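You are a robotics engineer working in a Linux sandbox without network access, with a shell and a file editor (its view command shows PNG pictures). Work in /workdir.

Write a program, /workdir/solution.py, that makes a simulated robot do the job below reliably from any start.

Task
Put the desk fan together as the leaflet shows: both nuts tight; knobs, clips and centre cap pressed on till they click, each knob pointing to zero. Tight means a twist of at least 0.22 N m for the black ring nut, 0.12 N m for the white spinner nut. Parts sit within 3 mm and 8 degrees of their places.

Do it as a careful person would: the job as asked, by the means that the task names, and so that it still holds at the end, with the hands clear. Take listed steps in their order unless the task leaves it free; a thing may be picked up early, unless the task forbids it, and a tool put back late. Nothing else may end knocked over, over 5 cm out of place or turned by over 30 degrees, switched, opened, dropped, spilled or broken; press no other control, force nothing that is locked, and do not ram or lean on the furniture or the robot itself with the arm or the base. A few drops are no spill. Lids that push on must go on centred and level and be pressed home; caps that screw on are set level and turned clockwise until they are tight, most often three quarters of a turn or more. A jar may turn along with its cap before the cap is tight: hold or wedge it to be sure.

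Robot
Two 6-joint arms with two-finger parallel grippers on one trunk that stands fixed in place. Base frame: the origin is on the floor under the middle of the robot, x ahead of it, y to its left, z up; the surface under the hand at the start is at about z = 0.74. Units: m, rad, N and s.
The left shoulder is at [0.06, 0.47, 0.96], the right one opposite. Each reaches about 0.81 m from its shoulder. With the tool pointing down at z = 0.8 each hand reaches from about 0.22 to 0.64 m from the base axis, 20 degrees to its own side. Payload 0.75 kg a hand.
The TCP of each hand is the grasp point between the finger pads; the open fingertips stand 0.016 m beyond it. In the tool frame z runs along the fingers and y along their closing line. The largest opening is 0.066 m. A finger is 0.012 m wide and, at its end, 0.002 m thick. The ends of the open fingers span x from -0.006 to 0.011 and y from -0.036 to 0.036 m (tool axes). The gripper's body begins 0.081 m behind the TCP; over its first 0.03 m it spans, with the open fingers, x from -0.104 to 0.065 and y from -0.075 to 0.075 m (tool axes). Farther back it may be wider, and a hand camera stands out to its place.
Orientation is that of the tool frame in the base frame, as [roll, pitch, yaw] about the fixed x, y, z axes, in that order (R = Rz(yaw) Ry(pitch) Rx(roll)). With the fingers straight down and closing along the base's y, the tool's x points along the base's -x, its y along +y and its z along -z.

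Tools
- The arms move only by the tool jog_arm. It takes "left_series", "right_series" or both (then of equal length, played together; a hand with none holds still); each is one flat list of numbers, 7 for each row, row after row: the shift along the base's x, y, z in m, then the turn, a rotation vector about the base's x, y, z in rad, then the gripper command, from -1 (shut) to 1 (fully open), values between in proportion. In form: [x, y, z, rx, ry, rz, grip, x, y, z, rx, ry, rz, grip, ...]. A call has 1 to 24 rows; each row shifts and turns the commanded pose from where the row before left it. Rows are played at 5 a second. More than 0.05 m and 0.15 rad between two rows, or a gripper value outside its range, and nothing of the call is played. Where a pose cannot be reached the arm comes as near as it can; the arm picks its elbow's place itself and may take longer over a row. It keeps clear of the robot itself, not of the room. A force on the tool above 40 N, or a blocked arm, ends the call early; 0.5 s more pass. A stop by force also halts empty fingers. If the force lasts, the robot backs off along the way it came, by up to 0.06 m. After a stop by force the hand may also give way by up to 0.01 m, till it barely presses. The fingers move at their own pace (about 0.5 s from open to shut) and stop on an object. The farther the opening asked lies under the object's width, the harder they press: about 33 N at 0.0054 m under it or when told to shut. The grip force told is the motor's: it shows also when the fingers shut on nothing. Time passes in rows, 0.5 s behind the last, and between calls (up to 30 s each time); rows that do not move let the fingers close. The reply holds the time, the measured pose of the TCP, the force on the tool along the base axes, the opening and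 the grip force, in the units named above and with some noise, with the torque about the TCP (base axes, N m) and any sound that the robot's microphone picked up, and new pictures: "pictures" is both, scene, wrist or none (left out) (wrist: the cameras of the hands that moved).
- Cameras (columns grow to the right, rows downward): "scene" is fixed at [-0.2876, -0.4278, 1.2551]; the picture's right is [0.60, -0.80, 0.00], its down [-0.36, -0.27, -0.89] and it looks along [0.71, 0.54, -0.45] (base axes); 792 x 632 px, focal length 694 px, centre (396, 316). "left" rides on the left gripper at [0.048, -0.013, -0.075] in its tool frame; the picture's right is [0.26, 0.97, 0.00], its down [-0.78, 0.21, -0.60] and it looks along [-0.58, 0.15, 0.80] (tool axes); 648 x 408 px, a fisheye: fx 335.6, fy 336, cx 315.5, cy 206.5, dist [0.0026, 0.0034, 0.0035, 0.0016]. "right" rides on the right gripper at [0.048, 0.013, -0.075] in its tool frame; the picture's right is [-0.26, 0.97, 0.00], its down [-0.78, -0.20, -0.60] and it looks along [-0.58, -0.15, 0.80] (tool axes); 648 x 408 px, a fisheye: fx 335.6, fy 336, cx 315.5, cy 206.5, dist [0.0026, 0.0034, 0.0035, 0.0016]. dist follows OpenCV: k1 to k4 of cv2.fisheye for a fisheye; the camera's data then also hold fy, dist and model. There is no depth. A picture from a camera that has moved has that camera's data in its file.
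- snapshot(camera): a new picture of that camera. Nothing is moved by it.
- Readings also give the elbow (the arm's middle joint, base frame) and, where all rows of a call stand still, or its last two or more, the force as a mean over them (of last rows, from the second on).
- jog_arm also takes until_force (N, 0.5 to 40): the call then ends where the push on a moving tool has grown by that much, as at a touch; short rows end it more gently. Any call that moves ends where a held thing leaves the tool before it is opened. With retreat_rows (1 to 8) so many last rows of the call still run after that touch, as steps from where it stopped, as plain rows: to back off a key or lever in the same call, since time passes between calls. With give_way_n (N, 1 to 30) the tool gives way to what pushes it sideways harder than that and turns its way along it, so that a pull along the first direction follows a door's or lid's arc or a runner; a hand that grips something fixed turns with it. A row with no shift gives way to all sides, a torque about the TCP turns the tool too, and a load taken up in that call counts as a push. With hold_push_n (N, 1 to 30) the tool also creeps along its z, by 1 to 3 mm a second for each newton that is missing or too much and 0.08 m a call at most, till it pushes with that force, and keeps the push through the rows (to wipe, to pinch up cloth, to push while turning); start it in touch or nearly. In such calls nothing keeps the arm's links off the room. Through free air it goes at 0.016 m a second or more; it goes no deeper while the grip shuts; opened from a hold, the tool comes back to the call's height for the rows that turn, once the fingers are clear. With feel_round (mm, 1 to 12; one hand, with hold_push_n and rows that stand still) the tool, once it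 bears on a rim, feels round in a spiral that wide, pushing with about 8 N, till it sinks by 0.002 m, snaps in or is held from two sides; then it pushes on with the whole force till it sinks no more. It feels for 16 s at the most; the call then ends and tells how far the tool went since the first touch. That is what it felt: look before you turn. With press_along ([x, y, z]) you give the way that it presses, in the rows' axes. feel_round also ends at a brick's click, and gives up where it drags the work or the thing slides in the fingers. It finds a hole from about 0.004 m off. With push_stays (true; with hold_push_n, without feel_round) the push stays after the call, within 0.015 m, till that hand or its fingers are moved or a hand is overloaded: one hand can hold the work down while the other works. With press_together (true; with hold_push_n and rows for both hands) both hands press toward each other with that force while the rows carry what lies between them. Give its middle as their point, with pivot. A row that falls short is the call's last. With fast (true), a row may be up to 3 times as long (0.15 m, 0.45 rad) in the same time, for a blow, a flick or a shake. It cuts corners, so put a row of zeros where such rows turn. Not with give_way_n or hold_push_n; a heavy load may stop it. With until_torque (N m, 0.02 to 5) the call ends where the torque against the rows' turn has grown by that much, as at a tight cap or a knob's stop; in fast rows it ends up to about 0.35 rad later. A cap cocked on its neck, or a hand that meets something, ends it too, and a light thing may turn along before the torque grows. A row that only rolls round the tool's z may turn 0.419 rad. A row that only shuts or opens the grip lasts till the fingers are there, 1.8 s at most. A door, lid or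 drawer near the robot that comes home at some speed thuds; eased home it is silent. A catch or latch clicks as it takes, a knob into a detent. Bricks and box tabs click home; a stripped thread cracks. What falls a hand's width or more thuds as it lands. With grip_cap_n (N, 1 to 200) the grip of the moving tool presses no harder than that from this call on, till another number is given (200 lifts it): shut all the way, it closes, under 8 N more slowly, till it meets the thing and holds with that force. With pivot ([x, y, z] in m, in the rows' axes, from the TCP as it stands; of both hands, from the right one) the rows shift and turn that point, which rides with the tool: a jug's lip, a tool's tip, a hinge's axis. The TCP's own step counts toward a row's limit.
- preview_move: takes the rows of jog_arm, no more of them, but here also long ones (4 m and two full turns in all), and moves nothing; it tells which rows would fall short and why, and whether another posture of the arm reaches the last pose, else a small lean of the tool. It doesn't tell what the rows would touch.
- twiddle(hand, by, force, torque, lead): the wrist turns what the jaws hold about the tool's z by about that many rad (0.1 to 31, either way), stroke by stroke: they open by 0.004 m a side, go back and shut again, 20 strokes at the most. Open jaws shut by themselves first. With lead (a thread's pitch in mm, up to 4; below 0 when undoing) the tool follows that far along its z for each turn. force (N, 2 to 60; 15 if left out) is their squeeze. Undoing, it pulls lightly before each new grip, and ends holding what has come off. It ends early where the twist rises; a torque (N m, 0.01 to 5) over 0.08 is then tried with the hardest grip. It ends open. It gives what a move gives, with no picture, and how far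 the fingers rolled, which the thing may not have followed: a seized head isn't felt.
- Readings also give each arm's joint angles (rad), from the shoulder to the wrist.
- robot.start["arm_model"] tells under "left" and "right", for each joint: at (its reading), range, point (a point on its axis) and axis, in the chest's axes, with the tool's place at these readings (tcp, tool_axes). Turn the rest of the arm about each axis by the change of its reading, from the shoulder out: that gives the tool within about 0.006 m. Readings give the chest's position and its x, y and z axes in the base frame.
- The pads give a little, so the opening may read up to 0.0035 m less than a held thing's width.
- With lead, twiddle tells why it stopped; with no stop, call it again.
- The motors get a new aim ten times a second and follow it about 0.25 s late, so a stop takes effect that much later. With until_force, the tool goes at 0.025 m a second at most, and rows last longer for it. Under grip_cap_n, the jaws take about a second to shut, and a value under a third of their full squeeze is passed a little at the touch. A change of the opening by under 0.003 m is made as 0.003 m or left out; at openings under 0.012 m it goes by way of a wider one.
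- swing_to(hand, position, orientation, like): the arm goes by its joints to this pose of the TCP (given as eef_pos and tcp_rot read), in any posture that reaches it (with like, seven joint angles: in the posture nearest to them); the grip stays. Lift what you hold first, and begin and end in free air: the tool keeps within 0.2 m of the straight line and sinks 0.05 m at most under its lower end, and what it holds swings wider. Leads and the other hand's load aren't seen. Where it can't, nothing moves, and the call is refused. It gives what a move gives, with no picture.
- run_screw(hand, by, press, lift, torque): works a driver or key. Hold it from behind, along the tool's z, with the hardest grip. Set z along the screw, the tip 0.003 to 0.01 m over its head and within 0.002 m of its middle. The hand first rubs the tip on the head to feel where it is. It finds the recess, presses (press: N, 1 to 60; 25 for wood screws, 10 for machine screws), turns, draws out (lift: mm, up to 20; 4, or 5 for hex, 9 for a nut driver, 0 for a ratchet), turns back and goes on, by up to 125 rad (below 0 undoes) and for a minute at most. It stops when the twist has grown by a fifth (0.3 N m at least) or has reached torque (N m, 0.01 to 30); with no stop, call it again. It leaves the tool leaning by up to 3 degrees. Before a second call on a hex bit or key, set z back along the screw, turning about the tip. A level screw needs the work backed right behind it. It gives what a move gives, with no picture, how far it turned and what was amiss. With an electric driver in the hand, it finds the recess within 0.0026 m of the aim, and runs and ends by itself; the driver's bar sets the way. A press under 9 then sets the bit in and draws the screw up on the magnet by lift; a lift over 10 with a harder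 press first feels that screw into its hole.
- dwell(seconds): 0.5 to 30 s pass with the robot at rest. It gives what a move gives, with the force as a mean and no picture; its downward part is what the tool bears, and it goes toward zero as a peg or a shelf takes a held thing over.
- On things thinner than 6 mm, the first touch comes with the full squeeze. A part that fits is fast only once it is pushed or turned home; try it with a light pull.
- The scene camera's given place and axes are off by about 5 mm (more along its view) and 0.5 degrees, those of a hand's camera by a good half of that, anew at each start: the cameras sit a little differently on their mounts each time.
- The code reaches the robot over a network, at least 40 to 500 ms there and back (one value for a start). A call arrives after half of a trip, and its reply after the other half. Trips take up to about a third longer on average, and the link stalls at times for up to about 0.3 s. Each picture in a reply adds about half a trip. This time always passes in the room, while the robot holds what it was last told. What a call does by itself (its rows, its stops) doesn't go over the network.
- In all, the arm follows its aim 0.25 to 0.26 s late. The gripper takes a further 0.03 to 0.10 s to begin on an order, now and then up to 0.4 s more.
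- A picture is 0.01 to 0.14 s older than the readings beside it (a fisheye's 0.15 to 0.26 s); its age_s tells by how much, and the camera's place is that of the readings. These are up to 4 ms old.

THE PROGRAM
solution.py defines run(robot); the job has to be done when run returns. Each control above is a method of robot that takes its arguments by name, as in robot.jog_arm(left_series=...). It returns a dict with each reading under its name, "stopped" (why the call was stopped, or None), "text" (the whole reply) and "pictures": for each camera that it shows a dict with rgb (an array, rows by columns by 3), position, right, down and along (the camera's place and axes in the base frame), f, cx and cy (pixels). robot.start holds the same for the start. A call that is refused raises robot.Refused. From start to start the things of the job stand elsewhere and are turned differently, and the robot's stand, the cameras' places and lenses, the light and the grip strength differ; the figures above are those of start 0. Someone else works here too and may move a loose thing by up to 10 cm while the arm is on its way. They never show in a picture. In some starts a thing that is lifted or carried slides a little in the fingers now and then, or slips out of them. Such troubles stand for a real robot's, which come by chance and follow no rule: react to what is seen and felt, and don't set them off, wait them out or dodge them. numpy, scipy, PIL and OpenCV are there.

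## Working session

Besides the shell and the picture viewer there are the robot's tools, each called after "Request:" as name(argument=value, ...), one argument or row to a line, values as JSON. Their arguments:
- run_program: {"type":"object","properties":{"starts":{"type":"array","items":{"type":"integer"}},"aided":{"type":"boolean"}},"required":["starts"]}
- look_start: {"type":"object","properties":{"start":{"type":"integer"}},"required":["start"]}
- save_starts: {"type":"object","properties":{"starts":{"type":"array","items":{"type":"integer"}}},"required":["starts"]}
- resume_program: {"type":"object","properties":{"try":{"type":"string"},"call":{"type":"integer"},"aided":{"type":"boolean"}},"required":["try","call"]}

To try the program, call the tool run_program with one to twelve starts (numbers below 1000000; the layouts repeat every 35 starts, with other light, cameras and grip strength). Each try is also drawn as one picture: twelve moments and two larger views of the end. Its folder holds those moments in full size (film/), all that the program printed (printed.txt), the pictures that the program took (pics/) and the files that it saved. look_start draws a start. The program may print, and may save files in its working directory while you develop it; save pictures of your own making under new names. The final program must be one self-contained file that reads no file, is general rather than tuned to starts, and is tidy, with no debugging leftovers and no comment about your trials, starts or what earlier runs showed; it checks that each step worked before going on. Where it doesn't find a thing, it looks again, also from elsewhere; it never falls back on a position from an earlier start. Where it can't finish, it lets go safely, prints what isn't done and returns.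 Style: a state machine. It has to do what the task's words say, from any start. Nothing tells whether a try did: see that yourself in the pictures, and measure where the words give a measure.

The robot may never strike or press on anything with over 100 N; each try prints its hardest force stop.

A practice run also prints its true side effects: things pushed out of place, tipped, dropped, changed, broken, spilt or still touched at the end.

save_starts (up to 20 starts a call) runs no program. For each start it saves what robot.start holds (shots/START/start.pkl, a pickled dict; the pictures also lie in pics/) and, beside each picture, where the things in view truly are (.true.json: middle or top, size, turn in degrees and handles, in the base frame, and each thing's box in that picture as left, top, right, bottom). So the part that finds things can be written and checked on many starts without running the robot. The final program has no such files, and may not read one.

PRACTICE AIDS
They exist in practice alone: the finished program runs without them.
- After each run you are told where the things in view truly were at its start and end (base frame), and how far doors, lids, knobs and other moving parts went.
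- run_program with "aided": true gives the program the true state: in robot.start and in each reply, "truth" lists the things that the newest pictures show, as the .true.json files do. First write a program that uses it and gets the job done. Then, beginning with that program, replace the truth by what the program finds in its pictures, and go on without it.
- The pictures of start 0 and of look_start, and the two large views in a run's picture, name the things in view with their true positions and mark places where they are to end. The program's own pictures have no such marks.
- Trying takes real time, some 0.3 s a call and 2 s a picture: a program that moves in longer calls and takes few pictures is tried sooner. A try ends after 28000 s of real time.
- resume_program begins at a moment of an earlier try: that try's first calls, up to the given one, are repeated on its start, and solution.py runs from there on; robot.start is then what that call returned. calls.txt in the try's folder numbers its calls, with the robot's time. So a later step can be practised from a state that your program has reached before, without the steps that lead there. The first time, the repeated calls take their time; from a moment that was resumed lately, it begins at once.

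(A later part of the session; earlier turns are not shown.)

View /workdir/view/a.jpg

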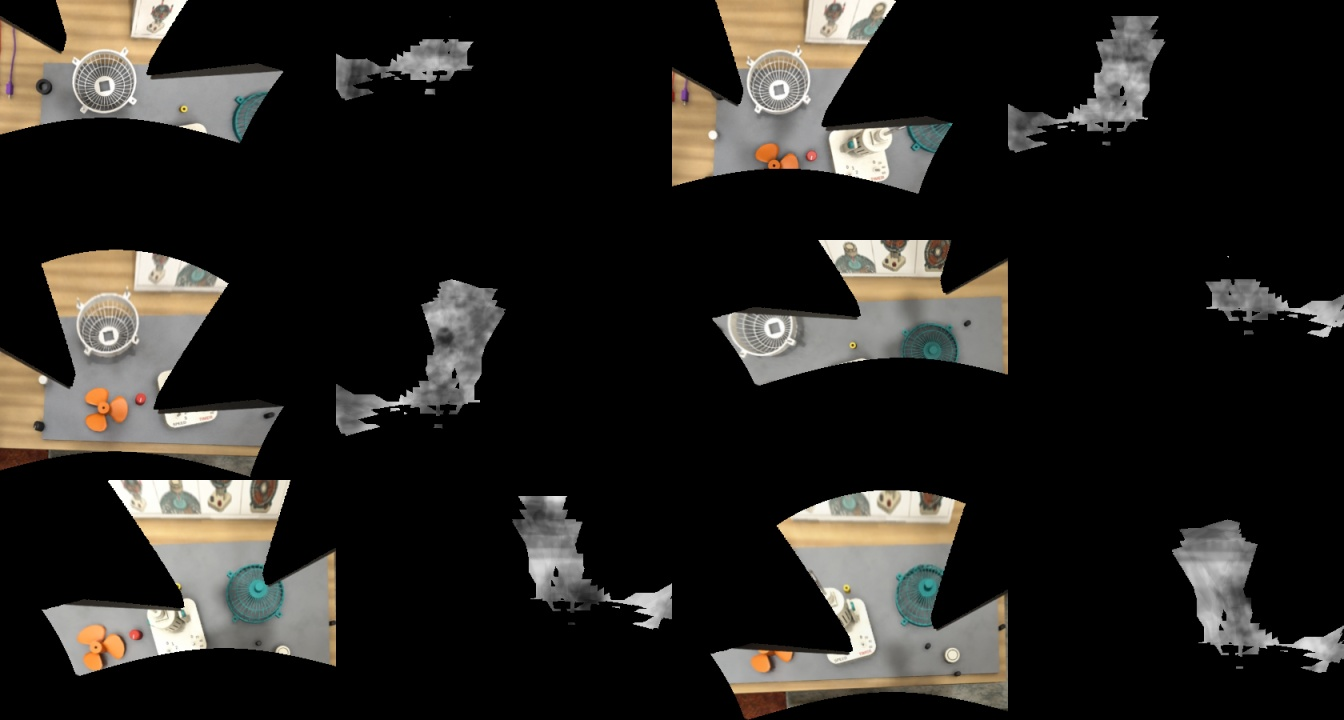

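```bash
cd /workdir; ls; wc -l src/*.py dev/*.py; cat src/a_geometry.py src/b_shapes.py
```

```text
dev
pics
runs
shots
solution.py
src
start0
view
   100 src/a_geometry.py
   177 src/b_shapes.py
   179 src/c_view.py
    57 src/d_fingers.py
   129 src/e_parts.py
   269 src/f_arm.py
   201 src/g_finding.py
    39 dev/ba0.py
    27 dev/ba1.py
    24 dev/ba2.py
    85 dev/base.py
    16 dev/cam.py
    30 dev/data.py
    49 dev/g_finger.py
    45 dev/g_finger0.py
    49 dev/g_parts.py
    23 dev/g_prop.py
    16 dev/g_prop2.py
    48 dev/g_small.py
    12 dev/g_small0.py
    26 dev/g_stand.py
    25 dev/g_stand2.py
    31 dev/g_stand3.py
    51 dev/geo.py
    16 dev/id1.py
    17 dev/id2.py
    23 dev/kin.py
    18 dev/lay.py
    18 dev/off.py
    31 dev/off2.py
    18 dev/plot.py
    22 dev/show.py
    24 dev/stiff.py
    16 dev/sv.py
    24 dev/t_cal.py
    13 dev/t_map.py
    14 dev/trace.py
   129 dev/xp.py
    13 dev/zoom.py
  2104 total
import copy
import math

import cv2
import numpy as np
from scipy.optimize import least_squares
from scipy.spatial.transform import Rotation

cv2.setNumThreads(1)

# ----------------------------------------------------------------------------------------------
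# Rigid motions.  A pose is a 4 x 4 matrix; lengths are in metres, angles in radians.
# ----------------------------------------------------------------------------------------------

MM = 1e-3
DEG = math.pi / 180
UP = np.array([0.0, 0.0, 1.0])
norm = np.linalg.norm


def unit(v):
    return np.asarray(v, float) / max(norm(v), 1e-12)


def wrap(angle, period=2 * math.pi):
    return (angle + period / 2) % period - period / 2


def heading(v):
    return math.atan2(v[1], v[0])


def along(angle):
    return np.array([math.cos(angle), math.sin(angle), 0.0])


def turn(rotvec):
    return cv2.Rodrigues(np.array(rotvec, float))[0]


def turn_of(rotation):
    return Rotation.from_matrix(rotation).as_rotvec()


def rot_y(angle):
    c, s = math.cos(angle), math.sin(angle)
    return np.array([[c, 0, s], [0, 1, 0], [-s, 0, c]])


def rot_z(angle):
    c, s = math.cos(angle), math.sin(angle)
    return np.array([[c, -s, 0], [s, c, 0], [0, 0, 1]])


def turn_between(a, b):
    """The shortest turn that takes direction a to direction b."""
    axis = np.cross(a, b)
    return turn(unit(axis) * math.atan2(norm(axis), np.dot(a, b)))


def angle_between(a, b):
    return math.atan2(norm(np.cross(a, b)), np.dot(a, b))


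def pose(position=(0, 0, 0), rotation=None):
    result = np.eye(4)
    result[:3, 3] = position
    if rotation is not None:
        result[:3, :3] = rotation
    return result


def inverse(p):
    return pose(-p[:3, :3].T @ p[:3, 3], p[:3, :3].T)


def apply(p, points):
    return np.asarray(points, float) @ p[:3, :3].T + p[:3, 3]


def nudged(p, step):
    """The pose shifted by step[:3] and turned about its own origin by step[3:]."""
    return pose(p[:3, 3] + step[:3], turn(step[3:]) @ p[:3, :3])


def difference(p, q):
    """The step that nudges q to p."""
    return np.r_[p[:3, 3] - q[:3, 3], turn_of(p[:3, :3] @ q[:3, :3].T)]


def raised(p, height):
    return pose(height * UP) @ p


def tilt_of(p):
    return math.acos(np.clip(p[2, 2], -1, 1))


def yaw_of(p):
    return math.atan2(p[1, 0] - p[0, 1], p[0, 0] + p[1, 1])
from a_geometry import *  # BUILD-DROP

# ----------------------------------------------------------------------------------------------
# Shapes: a body is a list of solids, each a rounded rectangle drawn out along its own z.
# ----------------------------------------------------------------------------------------------

# What lies on the inner side of an edge.  ANY marks a crease, where either side may be lighter.
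ANY, LIGHT, DARK, TEAL, WARM = range(5)


def rounded_outline(a, b, radius, count):
    """Points and outward normals, evenly spread round a rounded rectangle of half sides a, b."""
    core = np.array([a - radius, b - radius])
    arc = radius * math.pi / 2
    lengths = np.array([2 * core[1], arc, 2 * core[0], arc] * 2)
    ends = np.r_[0, np.cumsum(lengths)]
    way = (np.arange(count) + 0.5) / count * ends[-1]
    angle = np.interp(way, ends, np.repeat(np.arange(5), 2)[:9] * math.pi / 2)
    corners = core * [[1, -1], [1, 1], [1, 1], [-1, 1], [-1, 1], [-1, -1], [-1, -1], [1, -1], [1, -1]]
    normals = np.c_[np.cos(angle), np.sin(angle)]
    centres = np.c_[np.interp(way, ends, corners[:, 0]), np.interp(way, ends, corners[:, 1])]
    return centres + radius * normals, normals


def lifted(flat, z):
    return np.c_[flat, np.full(len(flat), z)]


class Solid:
    """Sizes are given in millimetres.  `shows` names the edges that can be seen in a picture:
    t top outline, c its near part (a crease), b bottom outline, s sides, h top of the hole.
    One that is not solid is a painted mark."""

    def __init__(self, outline, z, look=LIGHT, shows="tcbs", at=None, hole=None, pitch=2.5,
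                 solid=True):
        self.outline = np.resize(np.array(outline, float), 3) * MM
        self.hole = None if hole is None else np.resize(np.array(hole, float), 3) * MM
        self.z = np.array(z, float) * MM
        self.look, self.shows, self.solid = look, shows, solid
        self.at = np.eye(4) if at is None else at
        self.to_local = inverse(self.at)
        a, b, radius = self.outline
        count = 4 * max(3, round((4 * (a + b) - 1.72 * radius) / (4 * pitch * MM)))
        self.rim = rounded_outline(a, b, radius, count)
        self.bore = None if hole is None else rounded_outline(*self.hole, count)
        steps = max(2, round((z[1] - z[0]) / pitch))
        self.heights = np.interp((np.arange(steps) + 0.5) / steps, [0, 1], self.z)

    def edges(self, eye):
        """Points, tangents, outward directions, looks and visibility of the edges seen from eye."""
        eye = apply(self.to_local, eye)
        flat, normal = self.rim
        near = np.einsum("ij,ij->i", eye[:2] - flat, normal) > 0
        tangent = lifted(normal[:, ::-1] * [-1, 1], 0)
        rows = []
        for z, sense, name in ((self.z[1], 1, "t"), (self.z[0], -1, "b")):
            if name in self.shows:
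                face_seen = (eye[2] - z) * sense > 0
                crease = near & face_seen & self.solid
                seen = (near & self.solid | face_seen) & (~crease | ("c" in self.shows))
                rows.append((lifted(flat, z), tangent, lifted(normal, sense),
                             np.where(crease, ANY, self.look), seen))
        if "s" in self.shows:
            for side in (1, -1):
                foot, outward = self.contour(eye, side)
                count = len(self.heights)
                rows.append((np.c_[np.tile(foot, (count, 1)), self.heights], np.tile(UP, (count, 1)),
                             np.tile(np.r_[outward, 0], (count, 1)), np.full(count, self.look),
                             np.ones(count, bool)))
        if "h" in self.shows:
            flat, normal = self.bore
            far = np.einsum("ij,ij->i", eye[:2] - flat, normal) < 0
            rows.append((lifted(flat, self.z[1]), lifted(normal[:, ::-1] * [-1, 1], 0), lifted(-normal, 1),
                         np.full(len(flat), ANY), (~far | ("c" in self.shows)) & (eye[2] > self.z[1])))
        points, tangents, outward, looks, seen = (np.concatenate(column) for column in zip(*rows))
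        rotation = self.at[:3, :3].T
        return apply(self.at, points), tangents @ rotation, outward @ rotation, looks, seen

    def contour(self, eye, side):
        """Where a ray from the eye grazes the side wall, and the wall's normal there."""
        radius = self.outline[2]
        corners = (self.outline[:2] - radius) * np.array([[1, 1], [1, -1], [-1, 1], [-1, -1]])
        offset = corners - eye[:2]
        ahead = heading(-eye)
        grazing = (side * wrap(np.arctan2(offset[:, 1], offset[:, 0]) - ahead)
                   + np.arcsin(np.minimum(1, radius / np.maximum(norm(offset, axis=1), 1e-9))))
        best = np.argmax(grazing)
        outward = along(ahead + side * (grazing[best] + math.pi / 2))[:2]
        return corners[best] + radius * outward, outward

    def hides(self, points, eye, margin):
        """Which points lie behind this solid, grown by the margin, as seen from the eye."""
        points, eye = apply(self.to_local, points), apply(self.to_local, eye)
        ray = eye - points
        rise = np.where(np.abs(ray[:, 2]) < 1e-9, 1e-9, ray[:, 2])
        low, high = (self.z[0] - margin - points[:, 2]) / rise, (self.z[1] + margin - points[:, 2]) / rise
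        enter, leave = np.maximum(np.minimum(low, high), 0), np.minimum(np.maximum(low, high), 1)
        first = points[:, :2] + ray[:, :2] * enter[:, None]
        last = points[:, :2] + ray[:, :2] * leave[:, None]
        core, radius = self.outline[:2] - self.outline[2], self.outline[2] + margin
        hit = enter < leave
        across = ray[:, 1::-1] * [1, -1]
        for axis in (across, -across, first - np.clip(first, -core, core), last - np.clip(last, -core, core)):
            nearest = np.minimum((first * axis).sum(1), (last * axis).sum(1))
            hit &= nearest <= np.abs(axis) @ core + max(radius, 1e-5) * norm(axis, axis=1)
        if self.hole is not None:
            core, radius = self.hole[:2] - self.hole[2], max(self.hole[2] - margin, 1e-5)
            hit &= np.maximum(norm(first - np.clip(first, -core, core), axis=1),
                              norm(last - np.clip(last, -core, core), axis=1)) > radius
        return hit

    def skin(self, step):
        """Points spread over the solid's surface."""
        a, b, radius = self.outline
        depth = min(a, b) if self.hole is None else a - self.hole[0]
        rings = [(0.0, z) for z in np.linspace(*self.z, 2 + int(np.ptp(self.z) / step))]
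        rings += [(inset, self.z[1]) for inset in np.arange(depth - 0.1 * MM, step / 2, -2 * step)]
        return apply(self.at, np.concatenate([
            lifted(rounded_outline(a - inset, b - inset, max(radius - inset, 0), 4 + int(3.5 * (a + b - 2 * inset) / step))[0], z)
            for inset, z in rings]))


class Wire:
    """A straight edge from one point to another, in millimetres, that hides nothing."""

    solid, shows, at = False, "edge", np.eye(4)

    def __init__(self, first, last, outward, look, count):
        first, last = np.array(first, float) * MM, np.array(last, float) * MM
        shares = (np.arange(count) + 0.7) / (count + 0.4)
        self.rows = (first + shares[:, None] * (last - first), np.tile(unit(last - first), (count, 1)),
                     np.tile(np.array(outward, float), (count, 1)), np.full(count, look), np.ones(count, bool))

    def edges(self, eye):
        points, tangents, outward, looks, seen = self.rows
        rotation = self.at[:3, :3].T
        return apply(self.at, points), tangents @ rotation, outward @ rotation, looks, seen


class Body:
    def __init__(self, solids):
        self.solids = list(solids)

    def __add__(self, other):
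        return Body(self.solids + other.solids)

    def moved(self, where):
        solids = [copy.copy(solid) for solid in self.solids]
        for solid in solids:
            solid.at = where @ solid.at
            solid.to_local = inverse(solid.at)
        return Body(solids)

    def all_edges(self, eye):
        rows = [solid.edges(eye) for solid in self.solids if solid.shows]
        return [np.concatenate(column) for column in zip(*rows)]

    def hides(self, points, eye, margin):
        hidden = np.zeros(len(points), bool)
        for solid in self.solids:
            if solid.solid:
                hidden |= solid.hides(points, eye, margin)
        return hidden

    def edges(self, eye):
        """The edges in sight from the eye: points, tangents, outward directions and looks."""
        *columns, seen = self.all_edges(eye)
        seen[seen] = ~self.hides(columns[0][seen], eye, -0.2 * MM)
        return [column[seen] for column in columns]


def placed(x=0.0, y=0.0, z=0.0, rotation=None):
    return pose(np.array([x, y, z], float) * MM, rotation)


def round_about(degrees):
    return pose(rotation=rot_z(degrees * DEG))
```

```bash
cd /workdir; cat src/c_view.py src/d_fingers.py
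```

```text
from b_shapes import *  # BUILD-DROP

# ----------------------------------------------------------------------------------------------
# Pictures, and the fitting of bodies to their edges.
# ----------------------------------------------------------------------------------------------


class View:
    """One picture with its lens.  Points are given in the camera's frame (right, down, along)."""

    def __init__(self, picture):
        self.rgb = np.asarray(picture["rgb"], np.uint8)
        self.height, self.width = self.rgb.shape[:2]
        axes = np.c_[picture["right"], picture["down"], picture["along"]]
        self.pose = pose(picture["position"], Rotation.from_matrix(axes).as_matrix())
        self.fisheye = picture.get("model") == "fisheye"
        self.focal = np.array([picture["f"], picture.get("fy", picture["f"])], float)
        self.centre = np.array([picture["cx"], picture["cy"]], float) - (0 if self.fisheye else 0.5)
        self.bend = np.r_[np.asarray(picture.get("dist", np.zeros(4)), float)[3::-1], 1]
        self.smooth = cv2.GaussianBlur(self.rgb.astype(np.float32), (0, 0), 0.7)
        self.free = np.ones((self.height, self.width), bool)

    def project(self, points):
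        points = np.asarray(points, float)
        if not self.fisheye:
            return points[..., :2] / np.maximum(points[..., 2:], 1e-6) * self.focal + self.centre
        aside = np.hypot(points[..., :1], points[..., 1:2]) + 1e-12
        angle = np.arctan2(aside, points[..., 2:])
        return points[..., :2] * (angle * np.polyval(self.bend, angle ** 2) / aside) * self.focal + self.centre

    def rays(self, pixels):
        flat = (np.asarray(pixels, float) - self.centre) / self.focal
        bent = np.hypot(flat[..., :1], flat[..., 1:]) + 1e-12
        angle = bent if self.fisheye else np.arctan(bent)
        for _ in range(5 if self.fisheye else 0):
            angle = bent / np.polyval(self.bend, angle ** 2)
        return np.concatenate([flat / bent * np.sin(angle), np.cos(angle)], axis=-1)

    def sees(self, pixels, border=3):
        """Which pixels lie in the picture and are not covered by the hand."""
        column, row = np.round(np.nan_to_num(pixels)).astype(int).T
        inside = (column >= border) & (column < self.width - border) & (row >= border) & (row < self.height - border)
        return inside & self.free[np.clip(row, 0, self.height - 1), np.clip(column, 0, self.width - 1)]

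    def colours(self, pixels):
        pixels = np.asarray(pixels, np.float32)
        grid = pixels.reshape(-1, 1, 2) if pixels.ndim < 3 else pixels.reshape(len(pixels), -1, 2)
        found = cv2.remap(self.smooth, grid, None, cv2.INTER_LINEAR, borderMode=cv2.BORDER_REPLICATE)
        return found.reshape(pixels.shape[:-1] + (3,))


# For each look, the mix of log colours that falls where an edge is crossed from the inside.
FALLING = np.array([[0, 0, 0], [0.2, 0.3, 0.5], [-0.4, -0.4, -0.2], [-1, 0.5, 0.5], [1, 0, -1]], np.float32)


def edge_strength(inner, outer, looks):
    """How strongly the colours on the two sides speak of an edge with that look."""
    mean = (inner + outer).sum(-1) / 6
    strength = norm(inner - outer, axis=-1) / np.sqrt(mean + 12)
    fall = np.einsum("n...c,nc->n...", np.log((inner + 12) / (outer + 12)), FALLING[looks])
    plain = (looks == ANY).reshape((-1,) + (1,) * (fall.ndim - 1))
    return np.where(plain | (fall > 0), strength, 0)


class Outline:
    """The edges of a body as they should lie in a picture.  `blockers` are (body, pose) pairs."""

    def __init__(self, view, body, where, blockers=()):
        points, tangents, outward, looks = body.edges(inverse(where)[:3, 3])
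        points = apply(where, points)
        seen = view.sees(view.project(points))
        for other, other_where in blockers:
            back = inverse(other_where)
            seen[seen] = ~other.hides(apply(back, points[seen]), back[:3, 3], 1.0 * MM)
        self.points, self.looks = points[seen], looks[seen]
        self.pixels = view.project(self.points)
        self.slopes = np.stack([view.project(self.points + 1e-5 * axis) - self.pixels for axis in np.eye(3)], 2) / 1e-5
        tangents, outward = (np.einsum("nij,nj->ni", self.slopes, v[seen] @ where[:3, :3].T) for v in (tangents, outward))
        normals = tangents[:, ::-1] * [1, -1] / np.maximum(norm(tangents, axis=1), 1e-9)[:, None]
        self.normals = normals * np.where((normals * outward).sum(1) < 0, -1, 1)[:, None]

    def __len__(self):
        return len(self.points)

    def profiles(self, view, reach, step=0.5):
        """Offsets along the normals, in pixels, and the edge strength at each."""
        span = round(1 / step)
        offsets = np.arange(-round(reach / step) - span, round(reach / step) + span + 1) * step
        colours = view.colours(self.pixels[:, None] + offsets[:, None] * self.normals[:, None])
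        return offsets[span:-span], edge_strength(colours[:, :-2 * span], colours[:, 2 * span:], self.looks)

    def match(self, view, spread):
        """For each point, how far off the likeliest edge lies along its normal, and how sure that is."""
        offsets, strength = self.profiles(view, 2.5 * spread + 1)
        before, middle, after = strength[:, :-2], strength[:, 1:-1], strength[:, 2:]
        sure = np.where((middle > before) & (middle >= after), middle ** 2 / (middle ** 2 + 1.5), 0)
        best = np.argmax(sure * np.exp(-0.5 * (offsets[1:-1] / (1.5 * spread)) ** 2), axis=1)
        pick = np.arange(len(self)), best
        curve = np.minimum(before[pick] - 2 * middle[pick] + after[pick], -1e-6)
        shift = np.clip(0.5 * (before[pick] - after[pick]) / curve, -1, 1)
        return offsets[1:-1][best] + shift * (offsets[1] - offsets[0]), sure[pick]

    def jacobian(self, origin):
        """How the points move along their normals for a step of the body in the camera's frame."""
        by_shift = np.einsum("ni,nij->nj", self.normals, self.slopes)
        return np.c_[by_shift, np.cross(self.points - origin, by_shift)]


class Fit:
    """A pose in the camera's frame, its covariance, and the share of the edges that bear it out."""

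    def __init__(self, where, covariance=None, support=0.0, count=0):
        self.where, self.covariance, self.support, self.count = where, covariance, support, count


def spread_of(shift, twist, axes=None):
    """Covariance of a pose from standard deviations along the given axes."""
    frame = np.kron(np.eye(2), np.eye(3) if axes is None else axes)
    return frame @ np.diag(np.r_[np.resize(shift, 3), np.resize(twist, 3)] ** 2) @ frame.T


def fit_edges(view, body, where, expected, covariance, blockers=(), spreads=(4, 3, 2, 1.5, 1, 0.8, 0.8)):
    """Draw the body's pose onto the picture's edges, held by what is expected of it."""
    prior = np.linalg.inv(covariance)
    fit = Fit(where, covariance)
    for spread in spreads:
        outline = Outline(view, body, where, blockers)
        if len(outline) < 8:
            return Fit(where, covariance)
        offsets, sure = outline.match(view, spread)
        jacobian = outline.jacobian(where[:3, 3])
        wanted = difference(expected, where)
        step = np.zeros(6)
        for _ in range(4):
            misses = offsets - jacobian @ step
            weights = sure / (1 + (misses / spread) ** 2) ** 2 / max(spread, 1.0) ** 2
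            information = jacobian.T @ (jacobian * weights[:, None]) + prior
            step = np.linalg.solve(information, jacobian.T @ (weights * offsets) + prior @ wanted)
        where = nudged(where, step)
        support = float(np.mean(sure * np.exp(-0.5 * (offsets - jacobian @ step) ** 2)))
        fit = Fit(where, np.linalg.inv(information), support, len(outline))
    return fit


def slide(view, body, where, reach, blockers=()):
    """Search the picture round a pose for the best match of the body's outline, by turning the
    camera.  Returns the score and the pose."""
    outline = Outline(view, body, where, blockers)
    if len(outline) < 8:
        return 0.0, where
    chosen = np.unique(np.linspace(0, len(outline) - 1, 160).astype(int))
    stride = max(1.5, reach / 12)
    line = np.arange(-math.ceil(reach / stride), math.ceil(reach / stride) + 1) * stride
    shifts = np.stack(np.meshgrid(line, line), -1).reshape(-1, 2)
    pixels = outline.pixels[chosen, None] + shifts
    across = outline.normals[chosen, None] * (0.6 + 0.6 * stride)
    strength = edge_strength(view.colours(pixels - across), view.colours(pixels + across), outline.looks[chosen])
    scores = (strength ** 2 / (strength ** 2 + 6)).mean(0)
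    best = np.argmax(scores)
    middle = outline.pixels.mean(0)
    swing = turn_between(view.rays(middle), view.rays(middle + shifts[best]))
    return float(scores[best]), pose(rotation=swing) @ where


def sight(view, body, guesses, shift, twist, reach=0.0, blockers=(), tries=3):
    """The best fit near any of the guessed poses, all in the base frame.  Shift and twist say how
    far it may be from its guess, and the reach how far round each guess the picture is searched."""
    back = inverse(view.pose)
    blockers = [(other, back @ where) for other, where in blockers]
    covariance = spread_of(shift, twist, back[:3, :3])
    starts = [(0.0, back @ guess, back @ guess) for guess in guesses]
    if reach:
        pixels = reach * view.focal[0] / norm(starts[0][1][:3, 3])
        starts = [(*slide(view, body, guess, pixels, blockers), guess) for _, _, guess in starts]
        starts = sorted(starts, key=lambda start: -start[0])[:tries]
    fits = [fit_edges(view, body, start, guess, covariance, blockers) for _, start, guess in starts]
    best = max(fits, key=lambda fit: fit.support)
    best.pose = view.pose @ best.where
    return best
from c_view import *  # BUILD-DROP

# ----------------------------------------------------------------------------------------------
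# The fingers as the hand's camera sees them.  Millimetres in the tool frame; y counts outward
# from the pad.
# ----------------------------------------------------------------------------------------------

TIP_X = 2.5
TIP_Z = 16.0
FINGER_HULLS = (
    [(4.8, -0.1, 16), (-4.8, -0.1, 16), (4.8, 2.2, 16), (-4.8, 2.2, 16),
     (17, 4.5, -40), (16.3, 26.2, -40), (-25, 5.5, -40), (-25, 26, -40)],
    [(x, y, z) for y in (5.5, 26) for x, z in ((17, -38), (21, -40.5), (23.5, -46), (23.5, -52), (21.5, -57), (17, -61),
                                               (17, -80), (-29, -80), (-29, -52), (-25, -40))],
)


def finger_points(points, side, gap):
    return (np.array(points, float) + [TIP_X, gap / MM / 2, 0]) * [1, side, 1]


def open_fingers(gap):
    """The outlines of both fingers near their tips."""
    wires = []
    for side in (1, -1):
        near, far, outer, outer_root, far_root = finger_points(
            [(4.82, -0.09, TIP_Z), (-4.82, -0.09, TIP_Z), (4.82, 2.16, TIP_Z), (14.18, 21.86, -30), (-17.8, 3.53, -20)],
            side, gap)
        wires += [Wire(outer, outer_root, (0, side, 0.3), DARK, 30), Wire(far, far_root, (-1, 0, 0), DARK, 30),
                  Wire(far, near, (0, 0, 1), DARK, 10)]
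    return Body(wires)


def mask_fingers(view, mount, gap):
    """Mark the pixels that the fingers cover."""
    covered = np.zeros(view.free.shape, np.uint8)
    shares = np.linspace(0, 1, 7)[:, None, None, None]
    for side in (1, -1):
        for hull in FINGER_HULLS:
            corners = apply(inverse(mount), finger_points(hull, side, gap) * MM)
            pixels = view.project(corners[:, None] * shares + corners * (1 - shares)).reshape(-1, 2)
            cv2.fillConvexPoly(covered, cv2.convexHull(np.round(pixels).astype(np.int32)), 1)
    view.free = cv2.dilate(covered, np.ones((5, 5), np.uint8)) == 0


def fit_mount(view, given, gap):
    """The camera's true place on the hand, from the open fingers in its picture."""
    expected = inverse(given)
    covariance = spread_of((3 * MM, 3 * MM, 6 * MM), 0.3 * DEG)
    lever = np.eye(6)
    lever[:3, 3:] = np.cross(np.eye(3), expected[:3, 3]).T
    covariance = lever @ covariance @ lever.T
    starts = [nudged(expected, np.array([0, down, depth, 0, 0, 0]) * MM) for down in (-2, 2) for depth in (-6, 0, 6)]
    fits = [fit_edges(view, open_fingers(gap), start, expected, covariance, spreads=(10, 8, 6, 4, 3, 2, 1, 0.7, 0.7))
            for start in starts]
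    best = max(fits, key=lambda fit: fit.support)
    return inverse(best.where), best.support
```

```bash
cd /workdir; cat src/e_parts.py src/g_finding.py
```

```text
from d_fingers import *  # BUILD-DROP

# ----------------------------------------------------------------------------------------------
# The parts of the fan.  Each has its origin in the middle of its underside and z along its axis;
# the stand's origin is under the motor's axis, with the knobs toward -y.
# ----------------------------------------------------------------------------------------------

TAB_RADIUS = 84.3
TAB_ANGLES = (45, 135, 225, 315)
KNOB_X, KNOB_Y = 32.0, -66.0


def stand_body():
    solids = [Solid((62.1, 72.1, 22.5), (0, 20.8), shows="tc", at=placed(0, -22), pitch=4),
              Solid((62, 72, 22.4), (1, 18), ANY, "b", placed(0, -22), pitch=8),
              Solid(26.9, (45.9, 87.8)),
              Solid((12.6, 12.6, 0.3), (87.8, 93.1), ANY, "tc"),
              Solid(9.9, (93.1, 106.4), ANY, "tc"),
              Solid(2.8, (106.4, 144), ANY, "ts")]
    for side in (-1, 1):
        solids += [Solid(2.85, (22, 30.5), ANY, "s", placed(side * KNOB_X, KNOB_Y), pitch=1.5),
                   Solid((3.2, 9.9, 0.5), (22, 71.3), ANY, "tcs", placed(side * 31.3, 0), pitch=4),
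                   Solid(7.55, (34.6, 39.1), TEAL, "tbs", placed(0, 0, 62.5, rot_y(side * 90 * DEG)))]
        for vent in (rot_z(angle * DEG) for angle in range(0, 360, 20)):
            solids.append(Wire(vent @ (27, side * 1.2, 54), vent @ (27, side * 1.2, 72), vent @ (0, side, 0), DARK, 4))
    return Body(solids)


def white_guard_body():
    solids = [Solid(76.6, (26, 36.3), shows="tcbsh", hole=71.9, pitch=4),
              Solid(27.2, (0, 5.2), shows="tch", hole=(13.2, 13.2, 0.2))]
    for tab in map(round_about, TAB_ANGLES):
        solids += [Solid((9.4, 7, 2), (32, 36.5), shows="t", at=tab @ placed(82.3)),
                   Solid(2.4, (36.5, 48.9), ANY, "ts", tab @ placed(TAB_RADIUS))]
    return Body(solids)


def teal_guard_body():
    solids = [Solid(76.5, (0, 6), TEAL, "bs", hole=72.5, pitch=4),
              Solid(21.7, (30, 33.2), TEAL, "t"),
              Solid(9.8, (33.2, 43.5), ANY, "tc")]
    for tab in map(round_about, TAB_ANGLES):
        solids += [Solid((9.4, 6.9, 2), (0, 4.7), TEAL, "tb", tab @ placed(82.3)),
                   Solid(3.8, (0, 4.7), ANY, "hc", tab @ placed(TAB_RADIUS), hole=2.8, solid=False)]
    return Body(solids)


def propeller_body():
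    blade = np.array([(16.1, -13.6, 3.5), (25.9, -25.4, 2.8), (35.8, -33.4, 2.8), (44.2, -33.5, 3.8),
                      (52.9, -28.6, 5.2), (62.0, -11.5, 8.3), (62.8, 6.1, 10.9), (56.7, 22.2, 13.5),
                      (49.1, 30.4, 14.9), (41.0, 32.5, 16.0), (30.9, 28.3, 16.6), (17.2, 13.9, 15.8)])
    solids = [Solid(15.1, (0, 20), ANY, "tch", hole=3.0, pitch=1.5)]
    for angle in (0, 120, 240):
        corners = blade @ rot_z(angle * DEG).T
        solids += [Wire(a, b, np.cross(b - a, UP), WARM, 4) for a, b in zip(corners, corners[1:])]
    return Body(solids)


def knob_body(look):
    return Body([Solid(13.1, (0, 13.7), look, "tbs", pitch=1.5),
                 Solid((1.2, 5.1, 0.1), (15.9, 16), LIGHT, "t", placed(0, 5.9), pitch=0.8, solid=False)])


def lid_body(radius, height, *marks):
    return Body([Solid(radius, (0, height), ANY, "t", pitch=1.5),
                 Solid(radius, (0, height - 1), ANY, "bs", pitch=1.5), *marks])


def hoops(*rings):
    """Thin rings, as (radius, height) pairs, that stand in for a guard's wires."""
    return [Solid(radius, (z - 1, z), hole=radius - 1) for radius, z in rings]


class Kind:
    """A sort of part.  Sizes are given in millimetres.
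    tint: the mix of log colours in which it stands out from what lies round it
    band: the radii just inside and well outside its outline, and the height at which they lie
    period: the turn in degrees after which it looks the same, 0 if it is round
    hold: the width between the pads, the height of their middle, and of the fingertips"""

    def __init__(self, name, body, radius, height, tint, hold, period=0, band=None, bulk=()):
        self.name, self.body, self.tint, self.period = name, body, np.array(tint, np.float32), period
        self.radius, self.height = radius * MM, height * MM
        self.small = band is None
        self.band = np.array(band or (0.65 * radius, 1.1 * radius + 6, 10)) * MM
        self.width, self.hold_z, self.tips_z = np.array(hold) * MM
        solids = [solid for solid in body.solids if solid.solid] + list(bulk)
        self.skin = np.concatenate([solid.skin(5 * MM) for solid in solids]
                                   + [solid.rows[0] for solid in body.solids if isinstance(solid, Wire)])


BLACK, WHITE = (-0.4, -0.4, -0.4), (0, 0.6, 2.4)
STAND = Kind("stand", stand_body(), 104, 144, WHITE, (53.8, 82, 73), 360, (48, 105, 30))
SPEED_KNOB = Kind("speed knob", knob_body(DARK), 13.1, 16, BLACK, (26.2, 10, 5), 360)
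TIMER_KNOB = Kind("timer knob", knob_body(WARM), 13.1, 16, (1, -1, 0), (26.2, 10, 5), 360)
WHITE_GUARD = Kind("white guard", white_guard_body(), 92, 49, WHITE, (4.7, 32, 28.3), 90, (74, 84, 30),
                   hoops((50, 5), (62, 10), (71, 20)))
RING_NUT = Kind("ring nut", Body([Solid(20.1, (0, 9.8), DARK, "tbsh", hole=11.1, pitch=1.5)]),
                20.1, 10, BLACK, (39.5, 5.5, 2))
SPACER = Kind("spacer", Body([Solid(8.05, (0, 8.3), WARM, "tcbsh", hole=3.0, pitch=1)]),
              8.05, 8.3, (-0.3, 1.5, -1.2), (16.1, 5, 2.2))
PROPELLER = Kind("propeller", propeller_body(), 63, 20, (1.5, -1, -0.5), (30.2, 17, 13.8), 120, (42, 72, 10))
SPINNER_NUT = Kind("spinner nut", lid_body(12.1, 13.5), 12.1, 14.5, WHITE, (24.2, 8, 4))
TEAL_GUARD = Kind("teal guard", teal_guard_body(), 92, 44, (-2, 1, 1), (19.6, 39, 35.3), 90, (70, 100, 30),
                  hoops((76, 14), (70, 22), (60, 28), (45, 32), (33, 33)))
CLIP = Kind("clip", Body([Solid(6.35, (0, 11.4), DARK, "tbs", pitch=1)]), 6.35, 12.6, BLACK, (12.7, 8.5, 4.5))
CAP = Kind("centre cap", lid_body(19.1, 12.7, Solid(13.95, (13.9, 14), DARK, "t", pitch=2, solid=False),
                                  Solid(12.15, (13.9, 14), LIGHT, "t", pitch=2, solid=False)),
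           19.1, 14, WHITE, (38.2, 8, 4))
KNOBS, NUTS, GUARDS = (SPEED_KNOB, TIMER_KNOB), (RING_NUT, SPINNER_NUT), (WHITE_GUARD, TEAL_GUARD)


class Thing:
    """One part and where it lies."""

    def __init__(self, kind, where):
        self.kind, self.pose = kind, where

    @property
    def middle(self):
        return apply(self.pose, UP * self.kind.height / 2)

    @property
    def upright(self):
        return tilt_of(self.pose) < 7 * DEG

    @property
    def skin(self):
        return apply(self.pose, self.kind.skin)
from f_arm import *  # BUILD-DROP

# ----------------------------------------------------------------------------------------------
# Finding things.  Pictures are laid flat onto a map of the table; a part's colour and size tell
# where it may be, and its edges tell how it lies.
# ----------------------------------------------------------------------------------------------

TABLE_Z, BOARD_Z = 0.74, 0.748
BOARD_HALF = np.array([0.175, 0.39])
CELL = 2 * MM
MAP = np.stack(np.meshgrid(np.arange(0.16, 0.76, CELL), np.arange(-0.68, 0.68, CELL), indexing="ij"), -1)


def overhead(view, z):
    """The picture's log colours on the map at this height; not a number where it shows nothing."""
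    points = lifted(MAP.reshape(-1, 2), z)
    pixels = view.project(apply(inverse(view.pose), points))
    offsets = view.pose[:3, 3] - points
    seen = view.sees(pixels) & (offsets[:, 2] > (0.5 if view.fisheye else 0.2) * norm(offsets, axis=1))
    logs = np.log(view.colours(pixels.reshape(MAP.shape)) + 12)
    logs[~seen.reshape(MAP.shape[:2])] = np.nan
    return logs


def standing_out(logs, kind):
    """For each cell, in how many directions the kind's tint is stronger inside its outline than outside."""
    tint = cv2.GaussianBlur(logs @ kind.tint, (0, 0), 2.5 if kind in (STAND, TEAL_GUARD) else 0.6)
    ways = np.array([along(angle)[:2] for angle in np.arange(16) * math.pi / 8])
    inner, outer = (np.array([np.roll(tint, -np.round(way * radius / CELL).astype(int), (0, 1)) for way in ways])
                    for radius in kind.band[:2])
    contrast = np.tanh((inner - outer) / 0.35)
    known = np.isfinite(contrast).sum(0)
    return np.where(known >= 11, np.nansum(contrast, 0) / np.maximum(known, 14), np.nan).astype(np.float32)


def likely_places(maps, kind, count, slack):
    """The places where the maps agree best that such a part lies, with their scores."""
    total, seen = np.zeros((2, *MAP.shape[:2]), np.float32)
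    smear = np.ones((1 + 2 * round(slack / CELL),) * 2, np.uint8)
    for logs in maps:
        score = standing_out(logs, kind)
        known = np.isfinite(score)
        total += known * cv2.dilate(np.nan_to_num(score), smear)
        seen += known
    scores = cv2.GaussianBlur(total / (seen + 0.4), (0, 0), slack / CELL)
    places = []
    for _ in range(count):
        best = np.unravel_index(np.argmax(scores), scores.shape)
        places.append((MAP[best], float(scores[best])))
        scores[norm(MAP - MAP[best], axis=-1) < max(kind.radius, 10 * MM)] = 0
    return places


class Board:
    """The grey board that the parts lie on or next to."""

    def __init__(self, views):
        slopes = []
        for view in views:
            blue = cv2.GaussianBlur(overhead(view, BOARD_Z) @ np.float32([-1, 0, 1]), (0, 0), 1)
            slopes.append(np.clip(np.gradient(blue), -0.05, 0.05))
        slopes = (np.nansum(slopes, 0) / (np.isfinite(slopes).sum(0) + 1)).astype(np.float32)
        middle = (np.array(MAP.shape[:2]) - 1) / 2
        half = np.round(BOARD_HALF / CELL).astype(int)
        options = []
        for yaw in np.arange(-10, 10.1, 0.5) * DEG:
            spin = rot_z(yaw)[:2, :2]
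            warp = np.c_[spin.T, middle[::-1] - spin.T @ middle[::-1]]
            score = 0
            for axis in (0, 1):
                slope = cv2.warpAffine(slopes[axis], warp, MAP.shape[1::-1], flags=cv2.INTER_LINEAR | cv2.WARP_INVERSE_MAP)
                line = cv2.blur(slope, (2 * half[1], 1) if axis == 0 else (1, 2 * half[0]), borderType=cv2.BORDER_CONSTANT)
                score = score + np.roll(line, half[axis], axis) - np.roll(line, -half[axis], axis)
            best = np.unravel_index(np.argmax(score), score.shape)
            options.append((score[best], yaw, MAP[0, 0] + (middle + spin @ (best - middle)) * CELL))
        _, yaw, centre = max(options, key=lambda option: option[0])
        self.pose = pose([*centre, BOARD_Z], rot_z(yaw))

    def local(self, points):
        return (np.asarray(points)[..., :2] - self.pose[:2, 3]) @ self.pose[:2, :2]

    def inset(self, points):
        """How far inside the board's edge these points lie."""
        return (BOARD_HALF - np.abs(self.local(points))).min(-1)

    def ground(self, points):
        return np.where(self.inset(points) > 0, BOARD_Z, TABLE_Z)

    def outward(self, point):
        """The heading of the nearest edge."""
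        local = self.local(point)
        axis = np.argmin(BOARD_HALF - np.abs(local))
        return heading(self.pose[:2, axis] * np.sign(local[axis]))


def lying(kind, place, rotation, ground):
    """The pose of a part, turned so, whose middle is over the place and whose foot is at that height."""
    where = pose([*place, 0] - rotation[:, 2] * kind.height / 2, rotation)
    return raised(where, ground - apply(where, kind.skin)[:, 2].min())


def ways_to_lie(kind, place, board):
    """Groups of poses in which such a part may rest at the place, each with how far it may tilt from them."""
    step = {STAND: 15, PROPELLER: 12}.get(kind, 6)
    spins = [np.eye(3)] if kind.small else [rot_z(yaw * DEG) for yaw in range(0, kind.period, step)]
    inset = board.inset(place) if board else 1.0
    grounds = [z for z, near in ((BOARD_Z, inset > -6 * MM), (TABLE_Z, inset < 6 * MM - 0.8 * kind.radius)) if near]
    groups = [([lying(kind, place, spin, z) for spin in spins], 0.5 * DEG) for z in grounds]
    if -kind.radius - 6 * MM < inset < 6 * MM:
        out = board.outward(place)
        least = math.asin(min((BOARD_Z - TABLE_Z) / (2 * kind.radius), 1))
        tips = [rot_z(out) @ rot_y(tilt) for tilt in least * np.array([1.1, 1.5, 1.9]) if tilt < 50 * DEG]
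        groups.append(([lying(kind, place, tip @ spin, TABLE_Z) for tip in tips for spin in spins], 4 * DEG))
    if kind.small:
        sides = [rot_z(yaw * DEG) @ rot_y(90 * DEG) for yaw in range(0, 180, 20)]
        groups.append(([lying(kind, place, side, board.ground(place)) for side in sides], 1 * DEG))
    return groups


def examine(view, kind, place, board, reach, blockers=()):
    """How such a part lies near the place, as this picture shows it."""
    fits = [sight(view, kind.body, guesses, (reach, reach, 1 * MM), (tilt, tilt, 10 * DEG), reach, blockers)
            for guesses, tilt in ways_to_lie(kind, place, board)]
    return max(fits, key=lambda fit: fit.support - 0.08 * (tilt_of(fit.pose) > 7 * DEG))


def best_views(views, kind, place):
    """The pictures that show all of the place, the nearest first."""
    rim = lifted(place + kind.band[0] * np.array([along(angle)[:2] for angle in np.arange(8) * math.pi / 4]),
                 BOARD_Z + kind.band[2])
    clear = [view for view in views if view.sees(view.project(apply(inverse(view.pose), rim))).all()]
    return sorted(clear, key=lambda view: norm(view.pose[:3, 3] - rim.mean(0)))


def find_things(views, kinds, board, blockers=()):
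    """The parts of these kinds that the pictures show."""
    heights = {kind.band[2] for kind in kinds}
    maps = {z: [overhead(view, BOARD_Z + z - 3 * MM) for view in views] for z in heights}
    options = []
    for kind in dict.fromkeys(kinds):
        for place, score in likely_places(maps[kind.band[2]], kind, kinds.count(kind) + 2, 3 * MM):
            if score > 0.3 and board.inset(place) > -0.16:
                fits = [examine(view, kind, place, board, 5 * MM + 0.1 * kind.radius, blockers)
                        for view in best_views(views, kind, place)[:2]]
                fit = max(fits, key=lambda fit: fit.support, default=None)
                if fit and fit.support > 0.45:
                    options.append((score * fit.support, Thing(kind, fit.pose), score, fit.support))
    missing, things = list(kinds), []
    for _, thing, *_ in sorted(options, key=lambda option: -option[0]):
        if thing.kind in missing and all(norm(thing.middle - other.middle) > 0.5 * max(thing.kind.radius, other.kind.radius, 20 * MM)
                                         for other in things):
            missing.remove(thing.kind)
            things.append(thing)
    find_things.options = options
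    return things


def find_stand(views):
    """The stand's pose, from cameras that may be some degrees off."""
    maps = [overhead(view, BOARD_Z + STAND.band[2]) for view in views]
    fits = [sight(view, STAND.body, ways_to_lie(STAND, place, None)[0][0], 15 * MM, (3 * DEG, 3 * DEG, 10 * DEG), 50 * MM)
            for place, _ in likely_places(maps, STAND, 2, 10 * MM) for view in best_views(views, STAND, place)[:3]]
    best = max(fits, key=lambda fit: fit.support, default=None)
    find_stand.fits = fits
    if best is None or best.support < 0.45:
        raise Setback("the stand is not in sight")
    return pose([*best.pose[:2, 3], BOARD_Z], rot_z(yaw_of(best.pose)))


def calibrate(arms, views, stand):
    """Find each arm's joint offsets from how the stand shows in its pictures; return the stand's pose."""
    def stand_at(x):
        return pose([*x[:2], BOARD_Z], rot_z(x[2]))

    def misses(x, sightings):
        errors = dict(zip(arms, x[3:].reshape(2, 9)))
        rows = [(errors[arm] - [0, 0, 0, 0, 0, 0, 0, 0, 4 * MM]) / np.repeat([0.04, 2 * MM, 4 * MM], [6, 2, 1]) for arm in arms]
        for view, fit, weight in sightings:
            camera = view.arm.tool_at(view.joints, errors[view.arm]) @ view.arm.mount
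            miss = weight @ difference(inverse(camera) @ stand_at(x), fit.where)
            rows.append(miss / (1 + miss @ miss / 40) ** 0.25)
        return np.concatenate(rows)

    x = np.r_[stand[:2, 3], yaw_of(stand), arms[0].errors, arms[1].errors]
    for reach, twist in ((45 * MM, 4 * DEG), (8 * MM, 1 * DEG)):
        sightings = []
        for view in best_views(views, STAND, stand[:2, 3]):
            guesses = [stand @ pose(rotation=rot_z(yaw)) for yaw in (0, -twist, twist)]
            fit = sight(view, STAND.body, guesses, reach / 2, twist, reach)
            if fit.support > 0.45 and fit.count > 150:
                weight = np.linalg.cholesky(np.linalg.inv(fit.covariance + spread_of(0.3 * MM, 0.002))).T
                sightings.append((view, fit, weight))
        calibrate.log = sightings
        if any(sum(view.arm is arm for view, _, _ in sightings) < 2 for arm in arms):
            raise Setback("too few pictures show the stand")
        x = least_squares(misses, x, x_scale=0.01, args=(sightings,), max_nfev=30).x
        stand = stand_at(x)
        arms[0].errors, arms[1].errors = x[3:].reshape(2, 9)
        for view in views:
            view.arm.locate(view)
    return stand
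```

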